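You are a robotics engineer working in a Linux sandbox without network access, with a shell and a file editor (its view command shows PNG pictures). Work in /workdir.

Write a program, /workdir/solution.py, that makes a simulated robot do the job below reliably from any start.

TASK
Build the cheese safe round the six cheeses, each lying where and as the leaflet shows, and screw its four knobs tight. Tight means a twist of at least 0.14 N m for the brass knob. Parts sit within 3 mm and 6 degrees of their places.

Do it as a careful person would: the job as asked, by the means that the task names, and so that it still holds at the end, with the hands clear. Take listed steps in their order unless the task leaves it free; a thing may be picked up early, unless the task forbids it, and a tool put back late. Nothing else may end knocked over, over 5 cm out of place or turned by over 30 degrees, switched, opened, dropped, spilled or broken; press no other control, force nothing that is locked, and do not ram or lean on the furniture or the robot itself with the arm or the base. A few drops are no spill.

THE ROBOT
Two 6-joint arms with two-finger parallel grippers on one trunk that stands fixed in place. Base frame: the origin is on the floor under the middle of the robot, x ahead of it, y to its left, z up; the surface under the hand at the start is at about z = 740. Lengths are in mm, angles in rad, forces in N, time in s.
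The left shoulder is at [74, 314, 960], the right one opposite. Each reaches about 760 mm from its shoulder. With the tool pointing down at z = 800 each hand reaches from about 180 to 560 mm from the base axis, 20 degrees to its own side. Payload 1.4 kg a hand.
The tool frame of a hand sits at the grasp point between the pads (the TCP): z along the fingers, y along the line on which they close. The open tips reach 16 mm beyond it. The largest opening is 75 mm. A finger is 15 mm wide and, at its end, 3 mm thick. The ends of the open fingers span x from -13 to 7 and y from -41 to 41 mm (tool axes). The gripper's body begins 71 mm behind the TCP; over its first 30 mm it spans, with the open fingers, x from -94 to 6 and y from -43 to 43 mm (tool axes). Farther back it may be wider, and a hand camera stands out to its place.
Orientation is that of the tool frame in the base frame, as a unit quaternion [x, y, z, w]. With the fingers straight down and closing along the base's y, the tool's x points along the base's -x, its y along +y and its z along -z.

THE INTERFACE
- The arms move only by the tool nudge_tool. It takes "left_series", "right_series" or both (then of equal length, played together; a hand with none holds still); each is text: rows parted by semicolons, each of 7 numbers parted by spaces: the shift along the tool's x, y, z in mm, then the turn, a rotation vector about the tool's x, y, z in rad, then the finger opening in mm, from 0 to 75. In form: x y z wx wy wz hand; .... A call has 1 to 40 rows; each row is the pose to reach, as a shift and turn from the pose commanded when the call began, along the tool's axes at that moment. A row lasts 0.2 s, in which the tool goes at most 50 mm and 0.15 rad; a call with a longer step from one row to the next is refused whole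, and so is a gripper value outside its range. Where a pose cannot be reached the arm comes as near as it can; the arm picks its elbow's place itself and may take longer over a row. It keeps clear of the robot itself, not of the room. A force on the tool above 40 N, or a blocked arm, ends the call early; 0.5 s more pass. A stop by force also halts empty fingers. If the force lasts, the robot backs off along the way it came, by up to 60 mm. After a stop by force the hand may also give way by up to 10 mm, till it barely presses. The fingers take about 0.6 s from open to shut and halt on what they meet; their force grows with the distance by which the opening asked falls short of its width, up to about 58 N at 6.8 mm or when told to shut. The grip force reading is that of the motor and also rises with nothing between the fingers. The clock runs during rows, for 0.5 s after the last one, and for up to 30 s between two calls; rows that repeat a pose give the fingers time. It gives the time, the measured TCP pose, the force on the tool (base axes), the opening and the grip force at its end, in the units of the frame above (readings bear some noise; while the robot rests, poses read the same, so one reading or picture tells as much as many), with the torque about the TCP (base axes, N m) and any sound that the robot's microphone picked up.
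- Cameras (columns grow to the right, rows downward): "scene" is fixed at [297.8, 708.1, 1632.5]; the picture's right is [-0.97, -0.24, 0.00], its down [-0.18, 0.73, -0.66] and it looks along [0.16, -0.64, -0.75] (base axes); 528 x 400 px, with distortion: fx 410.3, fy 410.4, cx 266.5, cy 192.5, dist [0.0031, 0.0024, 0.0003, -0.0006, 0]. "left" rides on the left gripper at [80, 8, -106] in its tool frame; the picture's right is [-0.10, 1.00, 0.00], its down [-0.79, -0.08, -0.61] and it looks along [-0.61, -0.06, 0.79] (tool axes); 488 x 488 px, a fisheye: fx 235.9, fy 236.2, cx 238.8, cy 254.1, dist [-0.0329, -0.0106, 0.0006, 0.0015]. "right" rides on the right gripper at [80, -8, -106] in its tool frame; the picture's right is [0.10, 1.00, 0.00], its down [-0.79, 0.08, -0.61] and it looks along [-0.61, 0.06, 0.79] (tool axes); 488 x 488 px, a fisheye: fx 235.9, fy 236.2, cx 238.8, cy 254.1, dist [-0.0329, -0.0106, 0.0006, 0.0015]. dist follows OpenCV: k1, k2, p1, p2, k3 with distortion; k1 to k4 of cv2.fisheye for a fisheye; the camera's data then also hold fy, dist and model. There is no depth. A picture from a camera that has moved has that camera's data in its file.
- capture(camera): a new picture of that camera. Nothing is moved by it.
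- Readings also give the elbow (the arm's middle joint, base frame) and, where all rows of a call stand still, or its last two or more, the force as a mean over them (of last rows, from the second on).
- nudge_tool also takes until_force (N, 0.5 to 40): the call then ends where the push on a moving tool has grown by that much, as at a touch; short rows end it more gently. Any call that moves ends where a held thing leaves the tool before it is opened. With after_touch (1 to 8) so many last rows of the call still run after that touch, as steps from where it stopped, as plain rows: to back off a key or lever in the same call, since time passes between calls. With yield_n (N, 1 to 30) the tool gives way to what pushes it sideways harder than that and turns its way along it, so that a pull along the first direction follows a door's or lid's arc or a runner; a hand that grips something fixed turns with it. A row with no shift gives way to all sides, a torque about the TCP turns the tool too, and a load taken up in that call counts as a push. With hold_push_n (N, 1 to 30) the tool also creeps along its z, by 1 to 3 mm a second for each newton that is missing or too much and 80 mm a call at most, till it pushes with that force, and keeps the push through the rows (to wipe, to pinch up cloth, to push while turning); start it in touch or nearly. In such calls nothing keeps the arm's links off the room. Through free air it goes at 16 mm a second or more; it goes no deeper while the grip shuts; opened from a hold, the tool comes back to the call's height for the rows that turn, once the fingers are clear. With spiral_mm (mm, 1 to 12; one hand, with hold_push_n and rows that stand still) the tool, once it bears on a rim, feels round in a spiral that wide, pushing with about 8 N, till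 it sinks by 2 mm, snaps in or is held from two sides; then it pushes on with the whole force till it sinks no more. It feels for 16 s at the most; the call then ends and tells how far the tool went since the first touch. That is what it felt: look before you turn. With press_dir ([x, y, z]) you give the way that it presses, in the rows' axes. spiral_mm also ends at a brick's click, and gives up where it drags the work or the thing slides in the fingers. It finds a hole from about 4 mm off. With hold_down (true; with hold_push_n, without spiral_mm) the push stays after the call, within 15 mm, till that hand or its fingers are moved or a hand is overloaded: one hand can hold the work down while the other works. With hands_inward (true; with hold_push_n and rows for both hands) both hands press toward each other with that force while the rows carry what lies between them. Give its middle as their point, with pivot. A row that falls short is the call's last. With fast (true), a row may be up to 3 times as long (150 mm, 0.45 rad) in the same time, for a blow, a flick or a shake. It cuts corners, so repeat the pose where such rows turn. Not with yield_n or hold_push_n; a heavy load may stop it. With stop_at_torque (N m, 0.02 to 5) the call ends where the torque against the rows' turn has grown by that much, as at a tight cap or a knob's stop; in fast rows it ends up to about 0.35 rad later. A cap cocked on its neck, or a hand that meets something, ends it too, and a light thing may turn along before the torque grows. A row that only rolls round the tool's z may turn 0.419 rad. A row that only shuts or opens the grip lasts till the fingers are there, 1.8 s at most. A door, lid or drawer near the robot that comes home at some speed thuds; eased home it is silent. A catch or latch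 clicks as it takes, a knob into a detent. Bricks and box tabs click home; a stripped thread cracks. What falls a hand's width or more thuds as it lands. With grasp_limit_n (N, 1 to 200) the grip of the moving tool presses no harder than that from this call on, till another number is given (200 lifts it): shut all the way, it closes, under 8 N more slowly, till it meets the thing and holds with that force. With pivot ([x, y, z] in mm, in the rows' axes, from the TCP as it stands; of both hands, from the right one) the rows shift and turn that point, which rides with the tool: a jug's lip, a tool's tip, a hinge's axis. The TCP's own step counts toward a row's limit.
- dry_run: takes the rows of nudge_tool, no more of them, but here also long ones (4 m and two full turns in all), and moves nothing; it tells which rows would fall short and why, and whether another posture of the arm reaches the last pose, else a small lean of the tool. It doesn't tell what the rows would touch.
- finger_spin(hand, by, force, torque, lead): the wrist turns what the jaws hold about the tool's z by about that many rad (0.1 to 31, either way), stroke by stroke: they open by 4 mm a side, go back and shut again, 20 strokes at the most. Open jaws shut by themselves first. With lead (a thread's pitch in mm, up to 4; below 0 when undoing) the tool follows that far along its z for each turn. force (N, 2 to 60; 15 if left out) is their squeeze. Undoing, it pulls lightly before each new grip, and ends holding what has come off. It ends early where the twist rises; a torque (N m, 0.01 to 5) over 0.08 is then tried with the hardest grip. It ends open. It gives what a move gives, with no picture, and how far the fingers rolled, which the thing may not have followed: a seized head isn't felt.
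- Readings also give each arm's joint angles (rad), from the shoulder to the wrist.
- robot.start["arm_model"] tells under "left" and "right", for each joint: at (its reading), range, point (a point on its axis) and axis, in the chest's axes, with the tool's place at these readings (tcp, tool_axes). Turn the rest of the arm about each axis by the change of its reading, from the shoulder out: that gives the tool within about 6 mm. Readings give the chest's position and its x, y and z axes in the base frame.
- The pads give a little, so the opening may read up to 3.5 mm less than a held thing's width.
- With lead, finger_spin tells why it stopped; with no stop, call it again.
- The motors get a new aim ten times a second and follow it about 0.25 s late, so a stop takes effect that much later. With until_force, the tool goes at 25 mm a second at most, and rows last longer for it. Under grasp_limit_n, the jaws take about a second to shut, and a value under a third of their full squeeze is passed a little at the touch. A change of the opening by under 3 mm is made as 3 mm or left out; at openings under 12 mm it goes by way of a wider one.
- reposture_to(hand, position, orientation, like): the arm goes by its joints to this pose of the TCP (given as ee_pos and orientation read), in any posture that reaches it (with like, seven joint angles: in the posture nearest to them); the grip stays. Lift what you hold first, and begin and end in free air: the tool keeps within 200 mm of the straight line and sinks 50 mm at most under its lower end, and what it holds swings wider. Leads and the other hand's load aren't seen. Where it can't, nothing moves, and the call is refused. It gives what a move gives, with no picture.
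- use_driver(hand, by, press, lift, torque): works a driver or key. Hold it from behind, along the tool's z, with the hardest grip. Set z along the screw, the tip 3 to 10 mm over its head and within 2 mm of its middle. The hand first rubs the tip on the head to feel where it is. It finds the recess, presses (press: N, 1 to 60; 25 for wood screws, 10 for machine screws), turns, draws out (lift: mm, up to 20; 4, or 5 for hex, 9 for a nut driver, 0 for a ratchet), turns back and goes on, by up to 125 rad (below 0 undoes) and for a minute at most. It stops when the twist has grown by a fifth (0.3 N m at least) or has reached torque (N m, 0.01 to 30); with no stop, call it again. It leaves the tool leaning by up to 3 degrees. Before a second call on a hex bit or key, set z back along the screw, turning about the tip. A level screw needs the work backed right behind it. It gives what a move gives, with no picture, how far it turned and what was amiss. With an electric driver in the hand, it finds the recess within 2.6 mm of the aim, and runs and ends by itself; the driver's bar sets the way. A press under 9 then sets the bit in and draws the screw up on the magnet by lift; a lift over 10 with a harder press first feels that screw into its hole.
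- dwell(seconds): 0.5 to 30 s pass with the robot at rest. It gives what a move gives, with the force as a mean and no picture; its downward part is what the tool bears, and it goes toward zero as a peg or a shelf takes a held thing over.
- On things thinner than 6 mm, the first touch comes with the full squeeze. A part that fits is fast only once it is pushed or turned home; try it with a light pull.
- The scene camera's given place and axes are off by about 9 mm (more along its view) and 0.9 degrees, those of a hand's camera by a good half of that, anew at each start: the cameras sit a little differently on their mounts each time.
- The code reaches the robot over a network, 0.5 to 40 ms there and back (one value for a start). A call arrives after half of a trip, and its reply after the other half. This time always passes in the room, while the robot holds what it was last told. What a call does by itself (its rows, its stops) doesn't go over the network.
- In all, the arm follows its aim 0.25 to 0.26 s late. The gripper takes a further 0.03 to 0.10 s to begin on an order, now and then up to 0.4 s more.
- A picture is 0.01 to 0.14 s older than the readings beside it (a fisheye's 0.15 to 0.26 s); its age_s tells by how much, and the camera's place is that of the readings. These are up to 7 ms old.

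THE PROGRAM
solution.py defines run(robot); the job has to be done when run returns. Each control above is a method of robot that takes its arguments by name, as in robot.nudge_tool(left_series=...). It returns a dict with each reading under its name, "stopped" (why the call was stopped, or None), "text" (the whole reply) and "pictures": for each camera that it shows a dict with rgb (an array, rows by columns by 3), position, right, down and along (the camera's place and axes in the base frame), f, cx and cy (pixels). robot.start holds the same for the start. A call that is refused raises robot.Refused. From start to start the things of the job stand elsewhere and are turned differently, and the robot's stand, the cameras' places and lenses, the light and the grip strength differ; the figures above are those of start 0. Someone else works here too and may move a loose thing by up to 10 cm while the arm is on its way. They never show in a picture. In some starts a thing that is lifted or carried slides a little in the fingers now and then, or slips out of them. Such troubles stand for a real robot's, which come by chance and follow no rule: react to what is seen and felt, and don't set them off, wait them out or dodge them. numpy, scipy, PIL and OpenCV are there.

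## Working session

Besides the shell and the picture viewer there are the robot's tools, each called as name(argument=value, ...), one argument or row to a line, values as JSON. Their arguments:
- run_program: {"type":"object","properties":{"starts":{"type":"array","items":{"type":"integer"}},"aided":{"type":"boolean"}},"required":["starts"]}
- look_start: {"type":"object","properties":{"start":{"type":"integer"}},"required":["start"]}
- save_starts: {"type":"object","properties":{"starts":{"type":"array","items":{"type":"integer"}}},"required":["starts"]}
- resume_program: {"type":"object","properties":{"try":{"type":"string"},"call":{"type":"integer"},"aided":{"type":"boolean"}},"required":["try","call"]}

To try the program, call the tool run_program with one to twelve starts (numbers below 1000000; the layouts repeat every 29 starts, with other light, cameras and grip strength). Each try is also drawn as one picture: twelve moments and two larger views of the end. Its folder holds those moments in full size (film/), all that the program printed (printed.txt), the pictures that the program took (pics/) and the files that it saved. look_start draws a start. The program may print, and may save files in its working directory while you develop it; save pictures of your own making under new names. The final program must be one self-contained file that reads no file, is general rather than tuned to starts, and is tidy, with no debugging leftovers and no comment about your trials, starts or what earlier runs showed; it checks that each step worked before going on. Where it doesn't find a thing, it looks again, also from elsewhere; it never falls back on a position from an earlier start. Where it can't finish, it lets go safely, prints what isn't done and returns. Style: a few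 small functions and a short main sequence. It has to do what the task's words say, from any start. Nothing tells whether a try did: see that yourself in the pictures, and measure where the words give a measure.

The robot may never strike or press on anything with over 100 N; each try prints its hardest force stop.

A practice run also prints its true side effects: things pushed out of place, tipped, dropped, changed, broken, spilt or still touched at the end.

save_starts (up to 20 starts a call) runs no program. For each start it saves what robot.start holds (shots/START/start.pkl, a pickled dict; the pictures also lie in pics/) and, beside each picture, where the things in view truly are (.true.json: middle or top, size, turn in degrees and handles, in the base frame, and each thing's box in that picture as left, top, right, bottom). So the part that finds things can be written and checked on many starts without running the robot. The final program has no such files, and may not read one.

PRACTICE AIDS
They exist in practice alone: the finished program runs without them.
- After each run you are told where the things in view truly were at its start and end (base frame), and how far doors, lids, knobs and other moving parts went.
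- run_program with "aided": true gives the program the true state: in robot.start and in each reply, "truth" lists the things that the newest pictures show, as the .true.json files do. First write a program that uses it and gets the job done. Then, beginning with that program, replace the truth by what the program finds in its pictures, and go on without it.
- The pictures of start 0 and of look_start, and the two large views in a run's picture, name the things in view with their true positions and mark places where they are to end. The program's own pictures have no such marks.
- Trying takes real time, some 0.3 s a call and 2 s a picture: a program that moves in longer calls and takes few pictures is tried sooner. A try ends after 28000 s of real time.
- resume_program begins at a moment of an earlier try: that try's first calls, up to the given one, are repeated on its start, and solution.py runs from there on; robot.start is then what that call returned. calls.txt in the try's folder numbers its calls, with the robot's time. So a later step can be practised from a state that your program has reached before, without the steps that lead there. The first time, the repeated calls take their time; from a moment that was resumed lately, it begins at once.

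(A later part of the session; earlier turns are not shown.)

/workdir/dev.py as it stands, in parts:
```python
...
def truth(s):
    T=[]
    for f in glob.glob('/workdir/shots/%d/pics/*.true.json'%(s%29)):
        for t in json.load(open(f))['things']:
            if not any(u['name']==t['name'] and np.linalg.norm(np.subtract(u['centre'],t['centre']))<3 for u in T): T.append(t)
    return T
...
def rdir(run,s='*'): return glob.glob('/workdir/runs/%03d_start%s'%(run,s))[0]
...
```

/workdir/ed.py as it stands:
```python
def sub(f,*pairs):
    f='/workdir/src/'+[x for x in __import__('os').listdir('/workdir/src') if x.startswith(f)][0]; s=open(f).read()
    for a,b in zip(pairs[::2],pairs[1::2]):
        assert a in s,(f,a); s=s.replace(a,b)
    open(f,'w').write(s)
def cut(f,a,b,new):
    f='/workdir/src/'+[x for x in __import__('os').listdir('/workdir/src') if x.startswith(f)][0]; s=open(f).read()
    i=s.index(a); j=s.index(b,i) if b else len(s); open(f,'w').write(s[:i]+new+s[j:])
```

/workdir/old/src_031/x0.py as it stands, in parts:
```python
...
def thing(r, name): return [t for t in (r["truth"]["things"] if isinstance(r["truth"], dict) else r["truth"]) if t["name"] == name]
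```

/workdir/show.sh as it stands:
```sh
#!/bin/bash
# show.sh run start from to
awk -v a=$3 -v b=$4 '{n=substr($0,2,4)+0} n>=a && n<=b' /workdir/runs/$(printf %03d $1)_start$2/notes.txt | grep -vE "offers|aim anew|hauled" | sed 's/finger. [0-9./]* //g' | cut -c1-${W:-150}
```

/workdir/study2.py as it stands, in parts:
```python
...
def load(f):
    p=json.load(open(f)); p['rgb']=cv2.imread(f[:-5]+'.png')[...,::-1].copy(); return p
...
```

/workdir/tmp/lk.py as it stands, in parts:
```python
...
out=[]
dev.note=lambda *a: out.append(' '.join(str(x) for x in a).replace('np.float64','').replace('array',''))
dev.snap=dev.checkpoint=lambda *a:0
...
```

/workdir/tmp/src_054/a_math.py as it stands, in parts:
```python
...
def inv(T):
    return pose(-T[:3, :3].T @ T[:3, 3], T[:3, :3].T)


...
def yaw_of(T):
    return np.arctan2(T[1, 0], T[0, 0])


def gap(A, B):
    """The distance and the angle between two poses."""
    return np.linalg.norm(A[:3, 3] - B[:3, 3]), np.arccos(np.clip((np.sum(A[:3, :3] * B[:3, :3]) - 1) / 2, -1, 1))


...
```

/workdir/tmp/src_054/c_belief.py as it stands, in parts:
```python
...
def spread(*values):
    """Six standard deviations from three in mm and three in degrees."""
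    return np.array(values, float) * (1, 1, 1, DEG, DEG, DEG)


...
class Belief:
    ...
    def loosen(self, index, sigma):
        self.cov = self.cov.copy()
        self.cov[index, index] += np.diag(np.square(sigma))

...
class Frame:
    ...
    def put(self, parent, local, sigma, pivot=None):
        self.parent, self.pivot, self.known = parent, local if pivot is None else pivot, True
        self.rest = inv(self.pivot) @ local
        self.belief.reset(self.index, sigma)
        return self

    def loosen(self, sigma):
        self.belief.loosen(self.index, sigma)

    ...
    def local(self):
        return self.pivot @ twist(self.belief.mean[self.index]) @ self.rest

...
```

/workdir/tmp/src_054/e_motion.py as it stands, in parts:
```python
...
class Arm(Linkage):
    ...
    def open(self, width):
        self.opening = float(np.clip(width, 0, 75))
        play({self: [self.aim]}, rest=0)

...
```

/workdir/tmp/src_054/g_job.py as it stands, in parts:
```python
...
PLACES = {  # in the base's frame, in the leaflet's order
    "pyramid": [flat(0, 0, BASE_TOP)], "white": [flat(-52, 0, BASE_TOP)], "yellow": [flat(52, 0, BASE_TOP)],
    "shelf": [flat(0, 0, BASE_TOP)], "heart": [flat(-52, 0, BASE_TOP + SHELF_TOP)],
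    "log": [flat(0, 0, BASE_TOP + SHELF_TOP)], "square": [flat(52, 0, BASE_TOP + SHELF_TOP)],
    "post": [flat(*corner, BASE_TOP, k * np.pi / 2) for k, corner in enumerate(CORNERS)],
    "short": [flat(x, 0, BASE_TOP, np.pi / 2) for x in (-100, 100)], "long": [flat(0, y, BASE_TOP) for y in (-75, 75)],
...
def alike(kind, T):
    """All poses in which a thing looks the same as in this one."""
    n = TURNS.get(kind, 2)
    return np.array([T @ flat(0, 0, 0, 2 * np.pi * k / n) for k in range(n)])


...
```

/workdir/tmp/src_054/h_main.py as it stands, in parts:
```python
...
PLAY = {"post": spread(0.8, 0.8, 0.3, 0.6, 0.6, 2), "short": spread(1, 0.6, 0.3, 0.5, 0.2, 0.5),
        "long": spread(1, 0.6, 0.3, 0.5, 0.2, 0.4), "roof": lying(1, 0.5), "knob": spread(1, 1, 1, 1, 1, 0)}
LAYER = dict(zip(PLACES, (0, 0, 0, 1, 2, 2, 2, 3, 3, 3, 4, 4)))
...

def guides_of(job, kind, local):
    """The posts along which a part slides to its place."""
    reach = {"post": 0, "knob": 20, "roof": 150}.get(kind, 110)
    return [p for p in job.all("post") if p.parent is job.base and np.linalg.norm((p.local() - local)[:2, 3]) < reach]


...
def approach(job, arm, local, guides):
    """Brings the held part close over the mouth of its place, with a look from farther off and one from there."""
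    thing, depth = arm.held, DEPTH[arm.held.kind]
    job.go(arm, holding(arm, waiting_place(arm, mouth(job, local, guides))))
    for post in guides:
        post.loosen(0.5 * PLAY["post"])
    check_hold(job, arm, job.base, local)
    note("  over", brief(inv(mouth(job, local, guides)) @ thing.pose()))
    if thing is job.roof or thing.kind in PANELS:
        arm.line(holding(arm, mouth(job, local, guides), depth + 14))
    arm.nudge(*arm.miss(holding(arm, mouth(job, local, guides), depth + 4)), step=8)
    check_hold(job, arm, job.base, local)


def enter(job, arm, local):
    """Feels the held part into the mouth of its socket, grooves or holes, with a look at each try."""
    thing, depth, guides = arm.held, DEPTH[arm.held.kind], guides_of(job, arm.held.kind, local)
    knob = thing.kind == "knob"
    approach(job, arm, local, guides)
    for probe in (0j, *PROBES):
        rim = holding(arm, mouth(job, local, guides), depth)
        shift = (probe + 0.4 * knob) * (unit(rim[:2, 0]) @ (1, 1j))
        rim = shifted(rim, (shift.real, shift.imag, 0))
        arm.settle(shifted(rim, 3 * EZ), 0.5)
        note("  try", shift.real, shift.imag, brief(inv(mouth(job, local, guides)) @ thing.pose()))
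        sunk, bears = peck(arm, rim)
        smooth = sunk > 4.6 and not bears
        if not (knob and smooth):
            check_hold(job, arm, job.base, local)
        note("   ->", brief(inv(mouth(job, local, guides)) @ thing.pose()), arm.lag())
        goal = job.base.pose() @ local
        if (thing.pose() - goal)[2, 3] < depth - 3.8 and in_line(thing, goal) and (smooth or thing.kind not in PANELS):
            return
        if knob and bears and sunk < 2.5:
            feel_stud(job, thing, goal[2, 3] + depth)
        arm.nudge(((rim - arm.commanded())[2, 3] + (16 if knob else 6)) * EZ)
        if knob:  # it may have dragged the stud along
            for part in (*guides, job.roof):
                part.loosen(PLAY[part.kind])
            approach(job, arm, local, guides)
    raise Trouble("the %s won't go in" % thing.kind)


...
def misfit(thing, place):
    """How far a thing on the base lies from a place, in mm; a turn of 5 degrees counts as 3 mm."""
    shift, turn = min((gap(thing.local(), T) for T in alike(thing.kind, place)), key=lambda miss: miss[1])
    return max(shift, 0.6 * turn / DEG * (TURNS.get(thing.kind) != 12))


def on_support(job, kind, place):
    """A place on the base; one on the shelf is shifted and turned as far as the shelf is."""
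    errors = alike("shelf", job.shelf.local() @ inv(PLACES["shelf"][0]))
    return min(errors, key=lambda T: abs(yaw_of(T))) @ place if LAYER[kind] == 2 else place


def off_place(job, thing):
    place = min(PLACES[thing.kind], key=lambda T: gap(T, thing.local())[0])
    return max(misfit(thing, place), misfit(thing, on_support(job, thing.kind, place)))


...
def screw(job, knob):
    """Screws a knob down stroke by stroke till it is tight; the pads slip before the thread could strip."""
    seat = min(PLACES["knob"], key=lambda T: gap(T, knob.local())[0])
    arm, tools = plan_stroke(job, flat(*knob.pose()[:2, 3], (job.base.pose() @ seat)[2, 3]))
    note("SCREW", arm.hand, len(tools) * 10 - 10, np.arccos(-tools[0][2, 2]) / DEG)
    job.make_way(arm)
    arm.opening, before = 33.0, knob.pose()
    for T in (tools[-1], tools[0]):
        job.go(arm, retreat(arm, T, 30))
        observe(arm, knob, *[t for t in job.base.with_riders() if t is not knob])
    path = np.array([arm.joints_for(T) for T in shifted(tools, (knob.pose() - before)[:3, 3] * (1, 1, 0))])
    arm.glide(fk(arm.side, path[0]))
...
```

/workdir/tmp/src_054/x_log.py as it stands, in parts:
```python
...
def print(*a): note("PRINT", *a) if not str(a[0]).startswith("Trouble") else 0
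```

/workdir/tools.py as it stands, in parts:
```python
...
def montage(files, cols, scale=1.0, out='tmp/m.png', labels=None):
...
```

View /workdir/tmp/m.png

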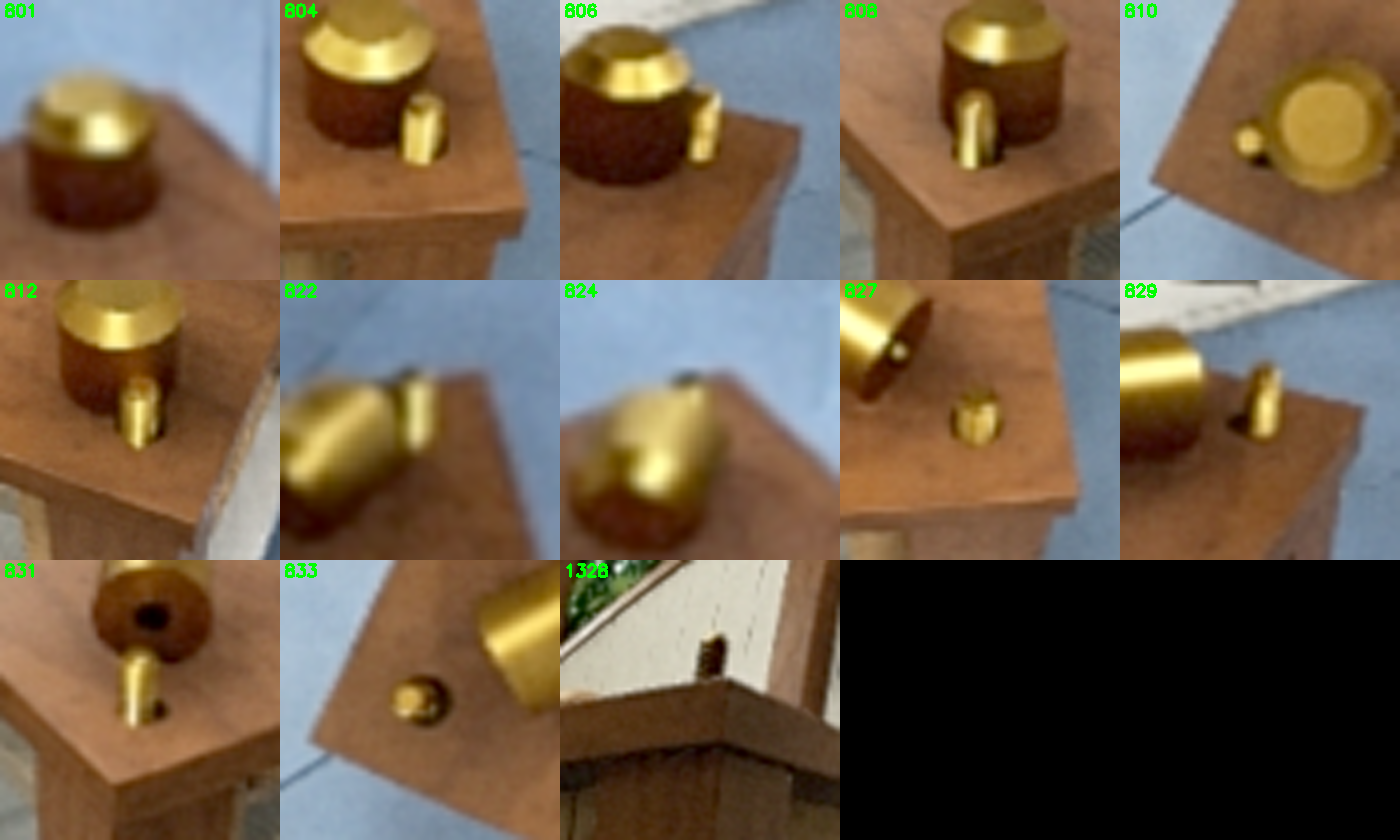

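```bash
cd /workdir && export OMP_NUM_THREADS=1 && cat >> dev.py <<'E'
def snaps2(items,cols=4,size=380,half=55,dy=-5,dots=True):
    ims=[]
    for run,s,n in items:
        j,rows=pickle.load(open(rdir(run,s)+'/snaps/%04d.pkl'%n,'rb')); im=(255*(cv2.imdecode(j,1)/255.)**.7).astype(np.uint8)
        uv=np.vstack([r[1] for r in rows if r[0].startswith('finger')]); cc=np.array([uv[uv[:,1]<uv[:,1].min()+8,0].mean(),uv[:,1].min()+dy]).astype(int); r=half; k=size/(2*r)
        im=cv2.resize(im[cc[1]-r:cc[1]+r,cc[0]-r:cc[0]+r],(size,size),interpolation=cv2.INTER_CUBIC)
        for kind,uv,w in rows*dots:
            for p,ww in zip(uv,w): cv2.circle(im,tuple((((p-cc+r+.5)*k-.5)*16).astype(int)),18,(0,255,0) if ww>.5 else (0,0,255),-1,cv2.LINE_AA,4)
        ims.append(im[::-1,::-1].copy())
    montage(ims,cols,labels=[i[2] for i in items])
E
python - <<'E'
import sys; sys.path.insert(0,'/workdir')
from dev import *
N=[int(l[1:5]) for l in open(rdir(55,172)+'/notes.txt') if '   ->' in l and int(l[1:5])>880]
snaps2([(55,172,n) for n in N[:16]+N[-2:]],cols=6,size=250,half=30,dy=-12)
E
```

```text
(no output)
```

View /workdir/tmp/m.png

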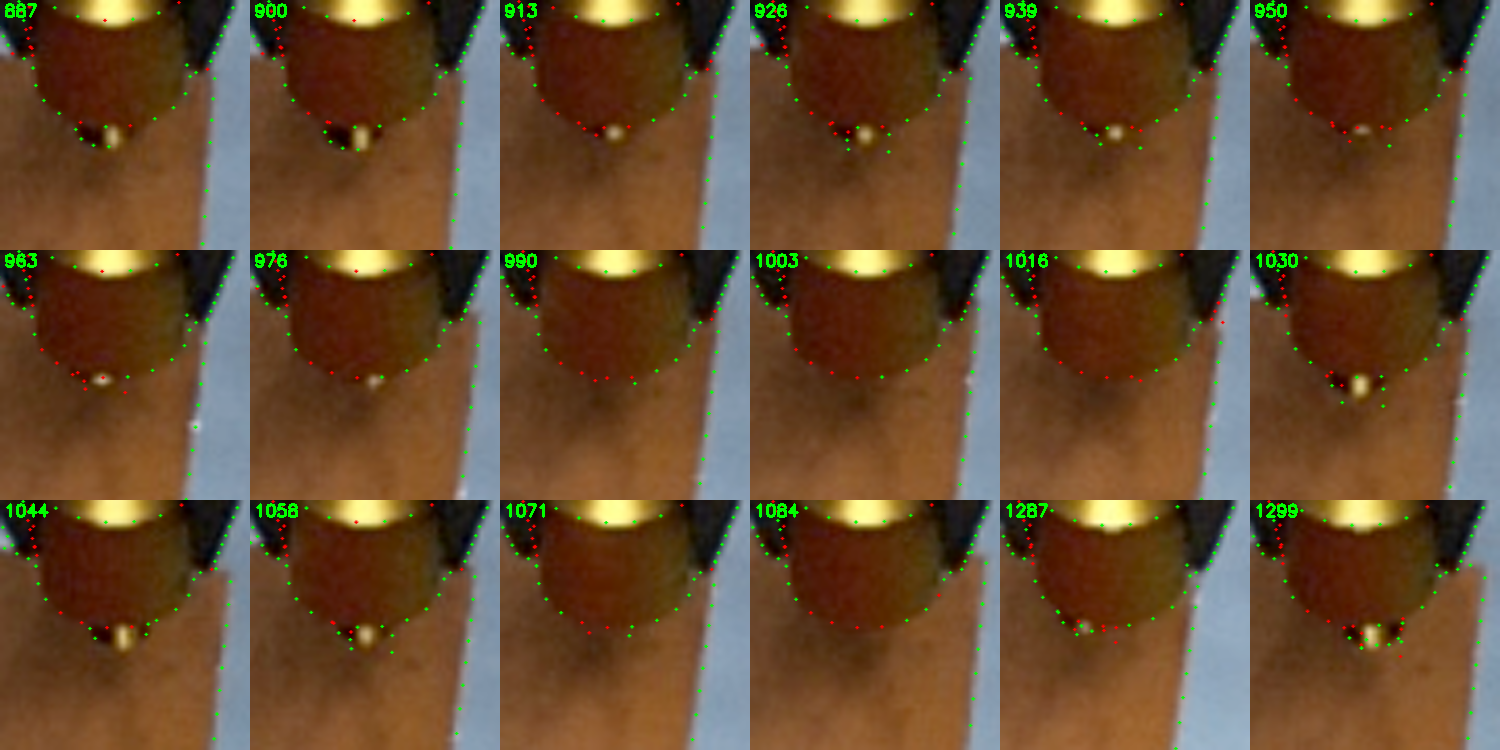

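```bash
cd /workdir && export OMP_NUM_THREADS=1 && python - <<'E'
import sys; sys.path.insert(0,'/workdir')
from ed import *
sub('h_','''        if knob:  # it may have dragged the stud along
            for part in (*guides, job.roof):
                part.loosen(PLAY[part.kind])
            approach(job, arm, local, guides)
''','''        if knob:  # it may have dragged the stud to any side of its hole in the roof
            guides[0].put(job.base, offset(job.roof) @ place_of(guides[0]), spread(0.6, 0.6, 0, 0.3, 0.3, 2))
            job.roof.loosen(spread(0.7, 0.7, 0, 0, 0, 0.3))
            approach(job, arm, local, guides)
''','post.loosen(0.5 * PLAY["post"])','post.loosen(spread(0.4, 0.4, 0, 0.3, 0.3, 1))',
'''    errors = alike("shelf", job.shelf.local() @ inv(PLACES["shelf"][0]))
    return min(errors, key=lambda T: abs(yaw_of(T))) @ place if LAYER[kind] == 2 else place
''','''    return offset(job.shelf) @ place if LAYER[kind] == 2 else place
''','''    place = min(PLACES[thing.kind], key=lambda T: gap(T, thing.local())[0])
    return max(misfit(thing, place), misfit(thing, on_support(job, thing.kind, place)))
''','''    return max(misfit(thing, place_of(thing)), misfit(thing, on_support(job, thing.kind, place_of(thing))))
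''','''    seat = min(PLACES["knob"], key=lambda T: gap(T, knob.local())[0])
''','''    seat = place_of(knob)
''','''def guides_of(job, kind, local):''','''def place_of(thing):
    """The place on the base that a thing on it is nearest to."""
    return min(PLACES[thing.kind], key=lambda T: gap(T, thing.local())[0])


def offset(thing):
    """How the shelf or the roof is shifted and turned from its place."""
    return min(alike(thing.kind, thing.local() @ inv(place_of(thing))), key=lambda T: abs(yaw_of(T)))


def guides_of(job, kind, local):''')
E
python - <<'E'
import sys; sys.path.insert(0,'/workdir')
from dev import *
for s in range(29):
    rows=[(round(min(np.hypot(t['centre'][0]-60,t['centre'][1]-y) for y in (300,-300))),t['name'].split()[-2]) for t in truth(s) if 'cheese' in t['name'] or 'knob' in t['name'] or 'roof' in t['name'] or 'shelf' in t['name']]
    rows=[r for r in rows if r[0]>590]
    if rows: print(s,rows)
E
grep -h -B1 "is not where it should be" runs/05[1345]_start*/notes.txt | grep TROUBLE | awk '{print $5}' | sort | uniq -c | tr '\n' ' '; W=140 ./show.sh 55 171 894 926 | grep -E "SEARCH|PICK"
```

```text
0 [(596, 'wooden'), (617, 'yellow')]
9 [(703, 'white')]
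10 [(672, 'white')]
11 [(648, 'white')]
17 [(673, 'log')]
20 [(693, 'yellow')]
23 [(613, 'wooden')]
      7 knob      21 the [ 898  1781] SEARCH knob [ 289. -215.  740.] 
[ 902  1800] SEARCH knob [ 299. -236.  740.]  [ 222.4 -447.2  740.1   -0.     0.    -0.5] 0.01
[ 913  1840] SEARCH knob [ 222. -447.  751.] close
[ 917  1858] SEARCH knob [ 240. -100.  740.]  [ 441.6   52.4  906.6    1.  -180.     0.1] 179.95
[ 926  1885] SEARCH knob [442.  52. 896.] close [ 495.5   44.9  762.     3.5 -180.     0. ] 180.0
```

```bash
cd /workdir && grep -h "TROUBLE.*is not where" runs/05[1345]_start*/notes.txt | sed 's/.*TROUBLE the //; s/ is not.*//' | sort | uniq -c | tr '\n' ' '; grep '!!' runs/055_start175/notes.txt | cut -c1-200; W=130 ./show.sh 55 175 585 600 | grep -v step; W=130 ./show.sh 55 175 690 745 | grep -vE "step|touch|  see"
```

```text
      2 heart       9 knob       1 log       5 pyramid       1 roof       3 shelf       2 square       1 white       4 yellow [ 141   272] !! stopped in row 6 (right hand): the force on the tool passed its limit at 40 N (the readings are from after the stop); the commanded pose is now the measured one []
[ 585   962]   see left 0.69: short 0.71/115  
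[ 585   962]   see left 0.62: base 0.44/24 shelf 0.64/159 pyramid 0.30/23 white 0.23/15 yellow 0.52/22 heart 0.64/80 log 0.60/78 s
[ 585   962]   over [ -2.5 -14.7 125.4   0.2   0.1   0.6]
[ 588   965]   see left 0.64: short 0.66/110  
[ 588   965]   see left 0.61: base 0.48/26 shelf 0.66/149 pyramid 0.19/19 white 0.15/7 yellow 0.48/20 heart 0.67/79 log 0.61/75 sq
[ 591   970]   try -0.0 0.0 [  0.4   0.7 111.9   0.1  -0.2  -0.2]
[ 596   974]   see left 0.63: short 0.65/101  
[ 596   974]   see left 0.63: base 0.50/23 shelf 0.67/155 pyramid 0.21/15 white 0.29/14 yellow 0.65/19 heart 0.65/77 log 0.59/77 s
[ 596   974]    -> [ -0.1   0.  104.1  -0.1  -0.3   0.2] [ 0.32 -1.55  1.87]
[ 598   977]   see left 0.61: short 0.76/102 WIDE1 0.61 
[ 598   977]   see left 0.60: base 0.41/25 shelf 0.65/170 pyramid 0.14/13 white 0.25/18 yellow 0.43/17 heart 0.71/76 log 0.58/77 s
[ 598   977] trouble a corner of the panel has missed its groove
[ 690  1115]    -> [ -4.   -1.2 122.    0.2   3.5   0.1] [-0.02 -0.81 -3.36]
[ 694  1121]   try 0.0 -0.0 [ -0.1  -0.8 113.8  -0.2  -0.    0.1]
[ 701  1128] trouble the long has slid too far in the fingers
[ 705  1135] trouble the long has slid too far in the fingers
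[ 706  1138] TROUBLE the long has slid too far in the fingers
[ 707  1138] PUT DOWN long [ 342. -340.  740.   -0.   -0.  -90.]
[ 731  1172]   down [ 5.4  0.1  0.2  0.5 -1.4 -0.1] lag [ 1.65  1.04 -6.47]
[ 734  1174]   left at [-4.   0.4  0.1 -0.   0.  -0.4]
[ 739  1191]   inspected shelf [  -0.4    0.1 -179.9] 0.59 0.74
[ 739  1191]   inspected heart [-52.1  -0.9   0.3] 1.3 0.67
[ 739  1191]   inspected log [   0.1   -1.3 -179.4] 1.48 0.69
[ 739  1191]   inspected square [52.   0.1 89.8] 0.64 0.73
[ 739  1191]   inspected post [100.5 -76.   91.1] 1.1 0.76
[ 739  1191]   inspected post [-100.5  -75.6    0.8] 0.82 0.64
[ 739  1191]   inspected post [ 99.8  74.6 179.2] 0.5 0.6
[ 739  1191]   inspected post [-100.2   75.7  -90.2] 0.73 0.72
[ 739  1191]   inspected short [-100.9    2.6  -89.8] 2.72 0.75
[ 739  1191]   inspected long [-1.2 75.6  0.4] 1.36 0.69
[ 739  1191]   inspected short [100.1  -0.3 -89.9] 0.43 0.73
[ 739  1191] CHECKPOINT long739
[ 739  1191] PICK long 1.52 right tilt 19.97 w 8 [ 342.5 -341.5] 0.04 -> [ 389.  -134.7  764.6   -0.1    0.     2.7] 0.29 19.98
[ 741  1196]   moved [2.5 1.5 0.1 0.1 0.  0.5]
[ 744  1200]   at grasp [-0.3 -0.4  0.  -0.2  0.   0.1] lag [-0.81  0.6   0.21]
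[ 745  1201]   grip 7.4 29.1 [-1.1   0.41  0.49]
```

```bash
cd /workdir && awk '{n=substr($0,2,4)+0} n>=130 && n<=150' runs/055_start175/notes.txt | sed 's/np.float64//g; s/array//g; s/finger. [0-9./]* //g; s/  */ /g' | cut -c1-260; grep -c "passed its limit" runs/05*/notes.txt | grep -v ":0"
```

```text
[ 131 254] in socket [0.27 0.03 0.07] [ 0. -0. -0.] [-0.25 0.74 -3.63]
[ 134 259] grip 11.2 [-0.33 1.34 -3.52]
[ 135 260] hauled 0.14 ((7.2), ([-4.77, 2.47, 2.6 ]), ([0.01, 0.03, 0.01]), [6.7, 0.3, 4.8], 11.2) ((7.9), ([-7.87, -2.25, 1.51]), ([-0.01, 0.04, -0.01]), [9.8, -0.9, 2.5], 11.2)
[ 136 262] hauled 0.29 ((8.7), ([-5.62, 2.16, 1.67]), ([0.01, 0.03, 0.01]), [6.9, 0.7, 6.6], 11.2) ((10.2), ([-9.53, -2.47, 1.48]), ([-0.01, 0.05, -0.01]), [8.9, -0.9, 4.6], 11.2)
[ 137 264] hauled 0.43 ((10.2), ([-5.69, 2.63, 1.03]), ([0.01, 0.03, 0. ]), [7.5, 0.7, 7.2], 11.2) ((12.7), ([-10. , -2.36, 0.06]), ([-0.01, 0.05, -0.01]), [13.0, -2.0, 3.9], 11.2)
[ 138 266] hauled 0.57 ((11.6), ([-5.42, 2.19, 0.45]), ([ 0.01, 0.03, -0. ]), [8.1, 1.7, 7.5], 11.2) ((14.6), ([-7.84, -2.36, 0.66]), ([-0. , 0.05, -0.01]), [11.6, -3.4, 7.4], 11.2)
[ 139 268] hauled 0.71 ((12.6), ([-4.04, 1.2 , -0.24]), ([ 0.02, 0.04, -0.01]), [11.2, -0.6, 5.1], 11.2) ((16.3), ([-7.22, -2.28, -0.68]), ([-0. , 0.05, -0.02]), [10.0, -3.0, 10.1], 11.2)
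[ 140 270] hauled 0.86 ((13.5), ([-3.62, 0.68, -0.31]), ([ 0.02, 0.04, -0.01]), [8.9, 2.2, 7.8], 11.2) ((18.0), ([-6.97, -2.64, -1.48]), ([-0.01, 0.05, -0. ]), [11.5, -2.6, 11.8], 11.5)
[ 141 272] !! stopped in row 6 (right hand): the force on the tool passed its limit at 40 N (the readings are from after the stop); the commanded pose is now the measured one []
[ 142 273] aim anew left [-0.4 0.3 0.1 -0.2 0. 0.1] stops so far: 1, the hardest at 40 N
[ 143 273] aim anew right [-0.8 -0.1 -0.2 0. 0. 0.1] stops so far: 1, the hardest at 40 N
[ 143 273] PRINT The base stopped short: stopped in row 6 (right hand): the force on the tool passed its limit at 40 N (the readings are from after the stop); the commanded pose is now the measured one
[ 148 279] see left 0.85: base 0.86/150 
[ 149 279] see right 0.89: base 0.91/148 
[ 149 279] slid to [385.9 -59.7 740.4 -0. 0.3 2.6] [358. -58. 740. -0. 0. 0.] [380.2 -61.2 741. -1.2 -3.7 2.3]
[ 149 279] site [385.9 -59.7 740.4 -0. 0.3 2.6] 60.52 -> [385.9 -59.7 740.4 -0. 0.3 2.6] 60.52 523
[ 149 279] CHECKPOINT based
[ 149 279] CHECKPOINT pyramid149
[ 149 279] PICK pyramid 1.3 right tilt 10.06 w 46.0 [ 282.7 -211.7] 0.1 -> [386. -59.7 764.4 -0. 0.3 2.6] 0.38 9.72
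runs/052_start4/notes.txt:2
runs/055_start175/notes.txt:2
```

```bash
cd /workdir && cat src/b_shapes.py; sed -n '125,$p' src/c_belief.py
```

```text
# ---------------------------------------------------------------- shapes

# The tone of a top face (log brightness, log red over blue, greenness), then how much each of these varies.
PAINTS = {
    "table": (4.75, -0.25, 0.02, 0.45, 0.12, 0.04), "marble": (5.33, 0.1, 0.02, 0.3, 0.11, 0.04),
    "mat": (5.15, 0.68, 0.21, 0.3, 0.2, 0.07), "hole": (3.9, 0.35, 0.05, 0.6, 0.4, 0.1),
    "pine": (4.85, 0.8, 0.11, 0.42, 0.25, 0.06), "teak": (4.3, 1.2, 0.03, 0.42, 0.33, 0.12),
    "brass": (4.4, 1.2, 0.33, 0.7, 0.4, 0.15), "white": (5.45, 0.13, 0.03, 0.3, 0.13, 0.04),
    "yellow": (5.0, 1.2, 0.39, 0.35, 0.28, 0.08), "orange": (5.05, 1.05, 0.2, 0.35, 0.28, 0.07),
    "grey": (5.15, 0.09, 0.01, 0.3, 0.11, 0.04), "black": (3.6, 0.2, 0.02, 0.55, 0.25, 0.07),
    "vague": (4.7, 0.2, 0.04, 0.6, 0.5, 0.1)}
PAINT = {name: i for i, name in enumerate(PAINTS)}
TONES = np.array(list(PAINTS.values()))


def rect(a, b, x=0.0, y=0.0):
    return np.array([(-a, -b), (a, -b), (a, b), (-a, b)]) + (x, y)


def disc(r, x=0.0, y=0.0, n=20):
    a = np.arange(n) * 2 * np.pi / n
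    return np.column_stack([np.cos(a), np.sin(a)]) * r * (1 + 3.3 / n ** 2) + (x, y)


def rounded(a, r):
    arcs = [k * np.pi / 2 + np.linspace(np.pi, 1.5 * np.pi, 4) for k in range(4)]
    return np.vstack([c + r * np.column_stack([np.cos(t), np.sin(t)]) for c, t in zip(rect(a - r, a - r), arcs)])


class Solid:
    """A body lofted through counter-clockwise outlines at rising heights; one outline alone makes a marking."""

    def __init__(self, paint, *levels, at=np.eye(4)):
        self.paint = PAINT[paint]
        self.rings = apply(at, [np.column_stack([outline, np.full(len(outline), z)]) for z, outline in levels])
        self.up = at[:3, 2]
        corners = self.rings.reshape(-1, 3)
        hull = ConvexHull(corners if len(levels) > 1 else np.vstack([corners, corners - 0.1 * self.up]))
        self.planes = hull.equations[np.unique(hull.equations.round(3) + 0.0, axis=0, return_index=True)[1]]
        self.centre = (corners.min(0) + corners.max(0)) / 2
        self.radius = np.linalg.norm(corners - self.centre, axis=1).max()

    def edges(self):
        """Start, end, and the normals of the faces on the left and on the right of each edge."""
        ring, after = self.rings, np.roll(self.rings, -1, 1)
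        walls = unit(np.cross(after[1:] - ring[:-1], ring[1:] - after[:-1]))
        cap = np.broadcast_to(self.up, ring[:1].shape)
        faces = np.concatenate([-cap, walls, cap])
        around = np.stack([ring, after, faces[1:], faces[:-1]], 2).reshape(-1, 4, 3)
        upward = np.stack([ring[:-1], ring[1:], np.roll(walls, 1, 1), walls], 2).reshape(-1, 4, 3)
        edges = np.concatenate([around, upward])
        return edges[np.sum(np.cross(edges[:, 2], edges[:, 3]) * (edges[:, 1] - edges[:, 0]), 1) > -1e-6]

    def distance(self, P):
        return (P @ self.planes[:, :3].T + self.planes[:, 3]).max(-1)

    def hit(self, origin, rays):
        """How far each ray goes till it meets the body's hull, and the normal there."""
        along = rays @ self.planes[:, :3].T + 1e-12
        t = -(self.planes[:, :3] @ origin + self.planes[:, 3]) / along
        entry = np.where(along < 0, t, -np.inf)
        near = entry.max(1)
        met = (near > 0) & (near < np.where(along > 0, t, np.inf).min(1))
        return np.where(met, near, np.inf), self.planes[entry.argmax(1), :3]


def prism(paint, outline, low, high):
    return Solid(paint, (low, outline), (high, outline))


class Shape:
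    """Solids with points spread along their edges."""

    def __init__(self, solids, step=4.0, sharp=0.8, least=1):
        self.solids, rows = solids, []
        for k, solid in enumerate(solids):
            for a, b, left, right in solid.edges():
                length = np.linalg.norm(b - a)
                n = max(int(length / step), least * (length > 1.4))
                rows += [(*(a + (b - a) * (i + 0.5) / n), *unit(b - a), *left, *right, k) for i in range(n)]
        rows = np.array(rows)
        for k, solid in enumerate(solids):
            aside = 0.4 * (rows[:, 6:9] - rows[:, 9:12])
            seam = np.minimum(solid.distance(rows[:, :3] + aside), solid.distance(rows[:, :3] - aside)) < 0
            same = [j != k and solids[j].paint == solid.paint for j in rows[:, 12].astype(int)]
            rows = rows[~(seam & same)]
        self.points, self.along, self.left, self.right = (rows[:, i:i + 3] for i in (0, 3, 6, 9))
        self.solid, self.crease = rows[:, 12].astype(int), np.sum(self.left * self.right, 1) < sharp
        self.paint = np.array([s.paint for s in solids])[self.solid]
        self.low, self.high = self.points.min(0), self.points.max(0)
        self.middle, self.box = (self.low + self.high) / 2, np.array([*itertools.product(*zip(self.low, self.high))])
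        cloud = np.vstack([s.rings.reshape(-1, 3) for s in solids] + [self.points])
        self.cloud = cloud[np.unique(cloud // 5, axis=0, return_index=True)[1]]

    def distance(self, P):
        return np.min([s.distance(P) for s in self.solids if len(s.rings) > 1], 0)


CORNERS = rect(100.0, 75.0)
BASE_TOP, SHELF_TOP, RACK_TOP, POST_RACK_TOP = 24, 56, 20, 22
POST_HEIGHT, TENON, STUD, PANEL_HEIGHT, ROOF_THICK = 110, 15, 22, 108, 10
POST_SLOTS, PANEL_SLOTS = (-75, -25, 25, 75), (-57, -19, 19, 57)


def base_shape():
    return Shape([prism("marble", rect(120, 95), 0, BASE_TOP)]
                 + [Solid("hole", (BASE_TOP + 0.1, rect(8.8, 8.8, *corner))) for corner in CORNERS]
                 + [Solid("mat", (BASE_TOP + 0.2, disc(24.9, x, n=28))) for x in (-52.3, 0, 52.3)], 5)


def post_shape(a=13, groove=4.9, floor=6.8):
    blocks = ((-a, -a, floor, floor), (floor, -a, a, -groove), (-a, floor, -groove, a), (groove, groove, a, a))
    return Shape([prism("teak", [(x, y), (X, y), (X, Y), (x, Y)], 0, POST_HEIGHT) for x, y, X, Y in blocks]
                 + [prism("teak", rect(7.5, 7.5), -TENON, 0),
                    prism("brass", disc(2.9, n=10), POST_HEIGHT, POST_HEIGHT + STUD)], 3.5)


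def panel_shape(half, bar=13, stile=14):
    return Shape([prism("pine", rect(stile / 2, 4, s * (half - stile / 2)), 0, PANEL_HEIGHT) for s in (-1, 1)]
                 + [prism("pine", rect(half - stile, 4), z, z + bar) for z in (0, PANEL_HEIGHT - bar)]
                 + [prism("vague", rect(half - stile, 0.3), bar, PANEL_HEIGHT - bar)], 5, least=4)


def shelf_shape(under=SHELF_TOP - 11.6):
    return Shape([prism("pine", rect(85, 6.75, 0, y), under, SHELF_TOP) for y in np.linspace(-53.25, 53.25, 4)]
                 + [prism("pine", rect(4.75, 60, x), under, SHELF_TOP) for x in (-80.25, 80.25)]
                 + [prism("pine", rect(5, 5, *corner), 0, under) for corner in rect(80, 55)], 5)


def roof_shape():
    return Shape([prism("teak", rect(116, 91), 0, ROOF_THICK),
                  Solid("pine", (ROOF_THICK, disc(11.8)), (34.4, disc(11.8)), (37, disc(9.2)))]
                 + [Solid("hole", (ROOF_THICK + 0.1, disc(4.5, *corner, n=12))) for corner in CORNERS], 5)


def drum(paint, r, height, foot=3.0):
    return Solid(paint, (0, disc(r - foot)), (foot, disc(r)), (height - 4, disc(r)), (height, disc(r - 4)))


def knob_shape():
    return Shape([drum("brass", 11, 22, 0.5), Solid("hole", (0.1, disc(3.3, n=10)), at=pose(R=DOWN))], 3)


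def square_shape():
    face, side = rounded(20, 3.5), rounded(23, 6.5)
    return Shape([Solid("orange", (0, face), (3, side), (21.3, side), (24.3, face))], 3)


def pyramid_shape():
    foot = rounded(23.1, 6.1)
    return Shape([Solid("grey", (0, foot), (11.4, foot), (37.3, rounded(12, 3.1)))], 3, 0.94)


def heart_shape():
    t = -np.arange(32) * np.pi / 16
    y = 13 * np.cos(t) - 5 * np.cos(2 * t) - 2 * np.cos(3 * t) - np.cos(4 * t)
    return Shape([prism("white", np.column_stack([24.8 * np.sin(t) ** 3, 1.556 * (y + 2.54)]), 0, 24)], 3)


def log_shape():
    face, side = (np.clip(disc(r, 0, 13, 14), (-99, 0), (99, 13 + r)) for r in (13.3, 16))
    return Shape([Solid("grey", (-36, face), (-33.3, side), (33.3, side), (36, face), at=pose(R=rot(np.pi / 2 * EX)))], 3)


def rack_shape(half, top, holes, step):
    return Shape([prism("pine", rect(*half), 0, top)] + [Solid("hole", (top + 0.1, hole)) for hole in holes], step)


def finger_shape(side):
    def level(z, near, thick):
        far, pad = -6.9 - 0.84 * (16 - z), 0.15 + 0.03 * (16 - z)
        outline = np.array([(far, pad), (near, pad), (near, thick), (far, thick)]) * (1, side)
        return z, outline[::side]
    tip, knuckle, root = level(16, 6, 2.8), level(-11.4, 6.25, 7.55), level(-40, 6.45, 19.2)
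    return Shape([Solid("black", knuckle, tip), Solid("black", root, knuckle),
                  Solid("vague", level(-69, 7, 25), level(-52, 7, 25), level(-39, 6.45, 18.7))], 2.0)


def palm_shape():
    """The gripper's body, the wrist, and the camera on its bracket."""
    return Shape([prism("vague", rect(51, 45, -44), -90, -63), prism("vague", disc(32, -44, n=10), -280, -90),
                  prism("vague", rect(15, 17, 89), -140, -122), prism("vague", rect(8, 15, 80), -122, -104),
                  prism("vague", rect(47, 5, 35), -140, -120)]
                 + [Solid("vague", (-62.5, rect(51, y, -44))) for y in (10, 28)], 6)


SHAPES = {
    "base": base_shape(), "post": post_shape(), "short": panel_shape(67), "long": panel_shape(92),
    "shelf": shelf_shape(), "roof": roof_shape(), "knob": knob_shape(),
    "white": Shape([drum("white", 23, 34)], 3), "yellow": Shape([drum("yellow", 23, 26)], 3),
    "square": square_shape(), "pyramid": pyramid_shape(), "heart": heart_shape(), "log": log_shape(),
    "post rack": rack_shape((100, 28), POST_RACK_TOP, [rect(8.8, 8.8, x) for x in POST_SLOTS], 5),
    "panel rack": rack_shape((102.5, 76), RACK_TOP, [rect(94.6, 5, 0, y) for y in PANEL_SLOTS], 6),
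    "finger+": finger_shape(1), "finger-": finger_shape(-1), "palm": palm_shape()}
CHEESES = ("pyramid", "white", "yellow", "heart", "log", "square")
SMALL = CHEESES + ("knob",)
PANELS = ("short", "long")
SLABS = ("base", "shelf", "roof", "post rack", "panel rack")  # things on whose flat tops others can come to lie
        b, keep = self.belief, np.exp(-np.abs(q - self.q).sum() / 0.6)
        b.mean[self.slack] *= keep
        b.cov[self.slack] *= keep
        b.cov[:, self.slack] *= keep
        b.cov[self.slack, self.slack] += np.diag(self.SLACK ** 2 * (1 - keep ** 2))
        self.q, self.width, self.cache = q, width, (None, None)
        for finger, sign in zip(self.parts, (1, -1)):
            finger.pivot = pose(sign * width / 2 * EY)

    def error(self, q):
        """How far the joints truly lie from these readings, and how that grows with the sag and with the trim."""
        x, links = self.belief.mean, chain(self.side, q)
        load = gravity(*links)
        trims = capped((x[self.trim] + np.eye(4, 3)) @ np.linalg.inv(motions(*links) + 1e-9 * np.eye(6))[:, :3].T)
        return x[self.offset] + x[self.slack] + (self.SAG + x[self.sag]) * load + trims[3], load, trims[:3] - trims[3]

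    def links_at(self, q):
        """The true joint points, joint axes and tool pose for some readings."""
        F, (points, axes, T) = self.foot.pose(), chain(self.side, q + self.error(q)[0])
        return apply(F, points), axes @ F[:3, :3].T, F @ T

    def links(self):
        if self.cache[0] != self.belief.mean.tobytes():
            self.cache = self.belief.mean.tobytes(), self.links_at(self.q)
        return self.cache[1]

    def pose(self):
        return self.links()[2]

    def jacobian(self):
        (points, axes, _), (_, load, trims) = self.links(), self.error(self.q)
        J, S = self.foot.jacobian(), motions(points, axes, np.eye(4))
        J[:, self.offset], J[:, self.slack], J[:, self.sag], J[:, self.trim] = S, S, S * load, S @ trims.T
        return J

    def rides_on(self, frame):
        return self is frame


def link_balls(points, axes):
    """Centres and radii of balls that cover an arm from its shoulder to its wrist."""
    upper, fore = np.linspace(points[1], points[2], 6), np.linspace(points[2], points[3], 7)
    return np.vstack([upper, fore, points[4], points[4] + 45 * unit(np.cross(points[4] - points[3], axes[3]))]), 45.0


def tone(rgb):
    """Log brightness, log red over blue, and greenness."""
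    r, g, b = np.moveaxis(np.log(rgb + 10), -1, 0)
    return np.stack([np.log(rgb.mean(-1) + 10), r - b, g - (r + b) / 2], -1)


class Picture:
    """A fisheye picture, with the readings of both arms at its time."""

    def __init__(self, data, arm):
        self.arm, self.readings = arm, [(a.q, a.width) for a in arm.belief.arms]
        self.focal, self.centre = np.array([data["f"], data["fy"]]), np.array([data["cx"] + 1.3, data["cy"] + 0.3])
        self.dist, self.raw = data["dist"], data["rgb"]
        self.rgb = cv2.GaussianBlur(self.raw.astype(np.float32), (0, 0), 0.6)
        tones = tone(self.rgb[20:230:3, 60:430:3]).reshape(-1, 3)
        arm.tints.append(np.percentile(tones[tones[:, 0] >= np.median(tones[:, 0]), 1], 20))
        self.cast = np.array([0, np.median(arm.tints) + 0.29, 0])

    def recall(self):
        """Sets the arms' models as they stood for this picture."""
        for arm, reading in zip(self.arm.belief.arms, self.readings):
            arm.set_reading(*reading)
        return self

    def project(self, X):
        r = np.hypot(X[..., 0], X[..., 1]) + 1e-9
        angle = np.arctan2(r, X[..., 2])
        bent = angle * np.polyval([*self.dist[::-1], 1], np.minimum(angle, 1.5) ** 2)
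        return X[..., :2] * (bent / r)[..., None] * self.focal + self.centre

    def shows(self, uv):
        return np.linalg.norm(uv - 243.5, axis=-1) < 233

    def tones(self, rgb):
        return tone(rgb) - self.cast * np.clip((252 - rgb.max(-1, keepdims=True)) / 20, 0, 1)

    def colours(self, uv):
        return cv2.remap(self.rgb, uv.astype(np.float32), None, cv2.INTER_CUBIC).clip(0, 255)


def cast_rays(picture, rays, owner=None, solid=None):
    """Distance, paint and upward share of the normal of what each ray meets first, its own solid aside."""
    belief, eye = picture.arm.belief, picture.arm.camera.pose()[:3, 3]
    depth = np.where(rays[:, 2] < -0.05, (TABLE - eye[2]) / np.minimum(rays[:, 2], -0.05), 1e4)
    on_table = belief.table[cells(eye + depth[:, None] * rays)]
    paint, upward = np.where(on_table, PAINT["table"], PAINT["vague"]), np.ones(len(rays))
    for body in belief.bodies():
        T = body.pose()
        origin, local = apply(inv(T), eye), rays @ T[:3, :3]
        for k, s in enumerate(body.shape.solids):
            to_centre = s.centre - origin
            near = np.maximum(local @ to_centre, 0) ** 2 > to_centre @ to_centre - s.radius ** 2
            near = np.flatnonzero(near if owner is None else near & ((owner != id(body)) | (solid != k)))
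            if len(near):
                t, normal = s.hit(origin, local[near])
                first = (t < depth[near]) & (t > 30 * (body.kind == "palm"))  # the camera looks out of its housing
                near = near[first]
                depth[near], paint[near], upward[near] = t[first], s.paint, normal[first] @ T[2, :3]
    for arm in belief.arms:
        if arm is not picture.arm:
            centres, radius = link_balls(*arm.links()[:2])
            t = rays @ (centres - eye).T
            t = np.where((t > 0) & (np.sum((centres - eye) ** 2, 1) - t ** 2 < radius ** 2), t, np.inf).min(1)
            paint[t < depth] = PAINT["vague"]
            depth = np.minimum(depth, t)
    return depth, paint, upward


def shade(belief, P):
    """What is added to the tones and their spreads at some points, where the robot's or the safe's shadow may fall."""
    dim = np.clip((260 - P[..., 0]) / 50, 0, 1) * (P[..., 2] < TABLE + 80)
    for roof in (t for t in belief.things if t.kind == "roof" and isinstance(t.parent, Frame)):
        beside = (np.linalg.norm((P - roof.middle())[..., :2], axis=-1) < 220) & (P[..., 2] < TABLE + 25)
        dim = np.maximum(dim, 1.4 * beside)
    return np.multiply.outer(dim, (-0.7, 0, 0, 0.6, 0.1, 0.04))


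def expected(paint, upward, shadow):
    tones = TONES[paint] + shadow * (paint != PAINT["black"])[:, None]
    tones[:, 0] -= np.where(paint == PAINT["black"], 0, 0.7 * (1 - np.clip(upward, 0, 1)))
    return tones


def distinct(sides):
    """Whether the tones on the two sides of each edge differ enough to be sure that it shows."""
    return np.linalg.norm((sides[:, 0, :3] - sides[:, 1, :3]) / (0.3, 0.3, 0.15), axis=1) > 1


def visible_edges(picture, bodies, faint=False):
    """For each body, the edge points in view and the tones expected on their left and right."""
    C, rows = picture.arm.camera.pose(), []
    for body in bodies:
        T, s = body.pose(), body.shape
        to_eye = apply(inv(T), C[:3, 3]) - s.points
        far = np.linalg.norm(to_eye, axis=1)
        left, right = np.sum(s.left * to_eye, 1) / far, np.sum(s.right * to_eye, 1) / far
        use = (np.maximum(left, right) > 0) & (s.crease | (np.minimum(left, right) < 0)) & (far < 750)
        use &= picture.shows(picture.project(apply(inv(C) @ T, s.points))) & (s.paint != PAINT["vague"])
        i = np.flatnonzero(use)
        rows.append((i, np.full(len(i), id(body)), s.solid[i], s.paint[i], s.points[i, 2], -unit(to_eye[i]) @ T[:3, :3].T,
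                     far[i], np.column_stack([left[i], right[i]]), np.stack([s.left[i], s.right[i]], 1) @ T[2, :3]))
    index, owner, solid, paint, height, rays, far, facing, upward = map(np.concatenate, zip(*rows))
    depth, behind, behind_up = cast_rays(picture, rays, owner, solid)
    shadow = shade(picture.arm.belief, C[:3, 3] + rays * far[:, None])
    sides = np.stack([expected(np.where(faces, paint, behind), np.where(faces, up, behind_up), shadow)
                      for faces, up in zip(facing.T > 0, upward.T)], 1)
    shadowed = (owner == id(picture.arm.held)) & (height > POST_HEIGHT - 1)  # the hand darkens the top of a post
    sides[shadowed[:, None] & (facing > 0)] += (-0.7, 0, 0, 0.6, 0.3, 0.06)
    sliver = (facing.min(1) > 0) & (facing.min(1) < 0.12)
    seen = (depth > far - 2.0) & (distinct(sides) | faint) & ~sliver
    seen &= (behind != PAINT["vague"]) | (depth > far + 10) | (facing.min(1) > 0)
    return {b: (index[m], sides[m]) for b in bodies for m in [seen & (owner == id(b))] if m.sum() >= 6}


def edges_in_view(picture, bodies):
    return sum(len(index) for index, _ in visible_edges(picture, bodies).values())


def edge_geometry(picture, body, index):
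    """Where edge points fall in the picture, the edges' normals there, and how they shift with a twist of the body."""
    C, T = picture.arm.camera.pose(), body.pose()
    X = apply(T, body.shape.points[index])
    seen = apply(inv(C), X)
    uv = picture.project(seen)
    slope = (picture.project(seen[:, None] + 0.01 * C[:3, :3]) - uv[:, None]) / 0.01
    along = unit(np.einsum("ni,nij->nj", body.shape.along[index] @ T[:3, :3].T, slope))
    normal = along[:, ::-1] * (-1, 1)
    g = np.einsum("nij,nj->ni", slope, normal)
    return uv, normal, np.hstack([g, np.cross(X, g)])


def search_edges(picture, uv, normal, sides, sigma):
    """The likeliest edge on each normal: its offset in pixels and the belief in it."""
    reach = int(2.5 * sigma.max()) + 2
    steps = np.arange(-2 * reach - 4, 2 * reach + 5) / 2
    profile = picture.colours(uv[:, None] + steps[:, None] * normal[:, None])
    tones, steps = picture.tones(profile), steps[4:-4]
    rise = np.linalg.norm(profile[:, 2:] - profile[:, :-2], axis=2)
    before, here, after = rise[:, 2:-4], rise[:, 3:-3], rise[:, 4:-2]
    offset = steps + 0.25 * np.clip((after - before) / np.maximum(2 * here - before - after, 1e-6), -1, 1)
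    offset -= 0.2 * np.tanh(2 * (tones[:, :-8, 0] - tones[:, 8:, 0]))
    strength = (here / (profile[:, 4:-4].mean(2) + 25) / 0.1) ** 2
    misfit = sum(np.minimum((((t - sides[:, k, None, :3]) / sides[:, k, None, 3:]) ** 2).sum(2), 9)
                 for k, t in enumerate((tones[:, :-8], tones[:, 8:])))
    chance = ((here > before) & (here >= after)) * strength / (1 + strength) * np.exp(-misfit / 4)
    chance *= np.exp(-0.5 * (offset / sigma[:, None]) ** 2)
    best = np.arange(len(uv)), chance.argmax(1)
    return offset[best], chance[best] / (chance.sum(1) + 0.04)


def fit(picture, bodies, rounds=7, widest=12.0, jolt=0.0):
    """Fits the bodies' edges to the picture, updates the belief, and tells how well each body matched (0 to 1)."""
    belief, camera = picture.arm.belief, picture.arm.camera
    prior, scores, cov = belief.mean, {}, belief.cov
    belief.mean = prior + jolt
    for n in range(rounds):
        if n in (0, rounds // 2, rounds - 2):
            edges = visible_edges(picture, bodies, n == rounds - 2)
        H, pull, eye = np.zeros_like(cov), np.zeros_like(prior), camera.jacobian()
        for body, (index, sides) in edges.items():
            uv, normal, J = edge_geometry(picture, body, index)
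            A = body.jacobian() - eye
            doubt = np.sqrt(np.maximum(np.sum(J @ (A @ belief.cov @ A.T) * J, 1), 0))
            sigma = np.hypot(0.7, np.minimum(doubt, widest) * max(0, 1 - n / (rounds - 2.0)) ** 2)
            offset, weight = search_edges(picture, uv, normal, sides, sigma)
            telling = distinct(sides) * (1 + 4 * normal[:, 1] ** 2 * (body is picture.arm.held))  # these show a slide
            scores[body] = weight @ telling / max(telling.sum(), 1), distinct(sides).sum()
            weight *= min(1, 25 / (weight.sum() + 1e-6)) / (0.6 * sigma) ** 2
            H += A.T @ (J.T * weight) @ J @ A
            pull += A.T @ (J.T @ (weight * offset))
        cov = np.linalg.solve(np.eye(len(H)) + belief.cov @ H, belief.cov)
        belief.mean = prior + cov @ (pull + H @ (belief.mean - prior))
    belief.cov = (cov + cov.T) / 2
    return scores


def overall(scores):
    return sum(match * n for match, n in scores) / (sum(n for _, n in scores) + 3)


def best_fit(picture, bodies, tries, enough=0.7):
    """Fits from several starting points, drawn from the belief, till one matches well."""
    belief, rng, results = picture.arm.belief, np.random.default_rng(0), []
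    mean, cov = belief.mean, belief.cov
    while len(results) < tries and not (results and results[-1][0] > enough):
        belief.mean, belief.cov = mean, cov
        jolt = rng.multivariate_normal(0 * mean, cov, check_valid="ignore") if results else 0.0
        scores = fit(picture, bodies, 12, 8 if results else 12, jolt)
        results.append((overall(scores.values()), belief.mean, belief.cov))
    match, belief.mean, belief.cov = max(results, key=lambda result: result[0])
    return match
```

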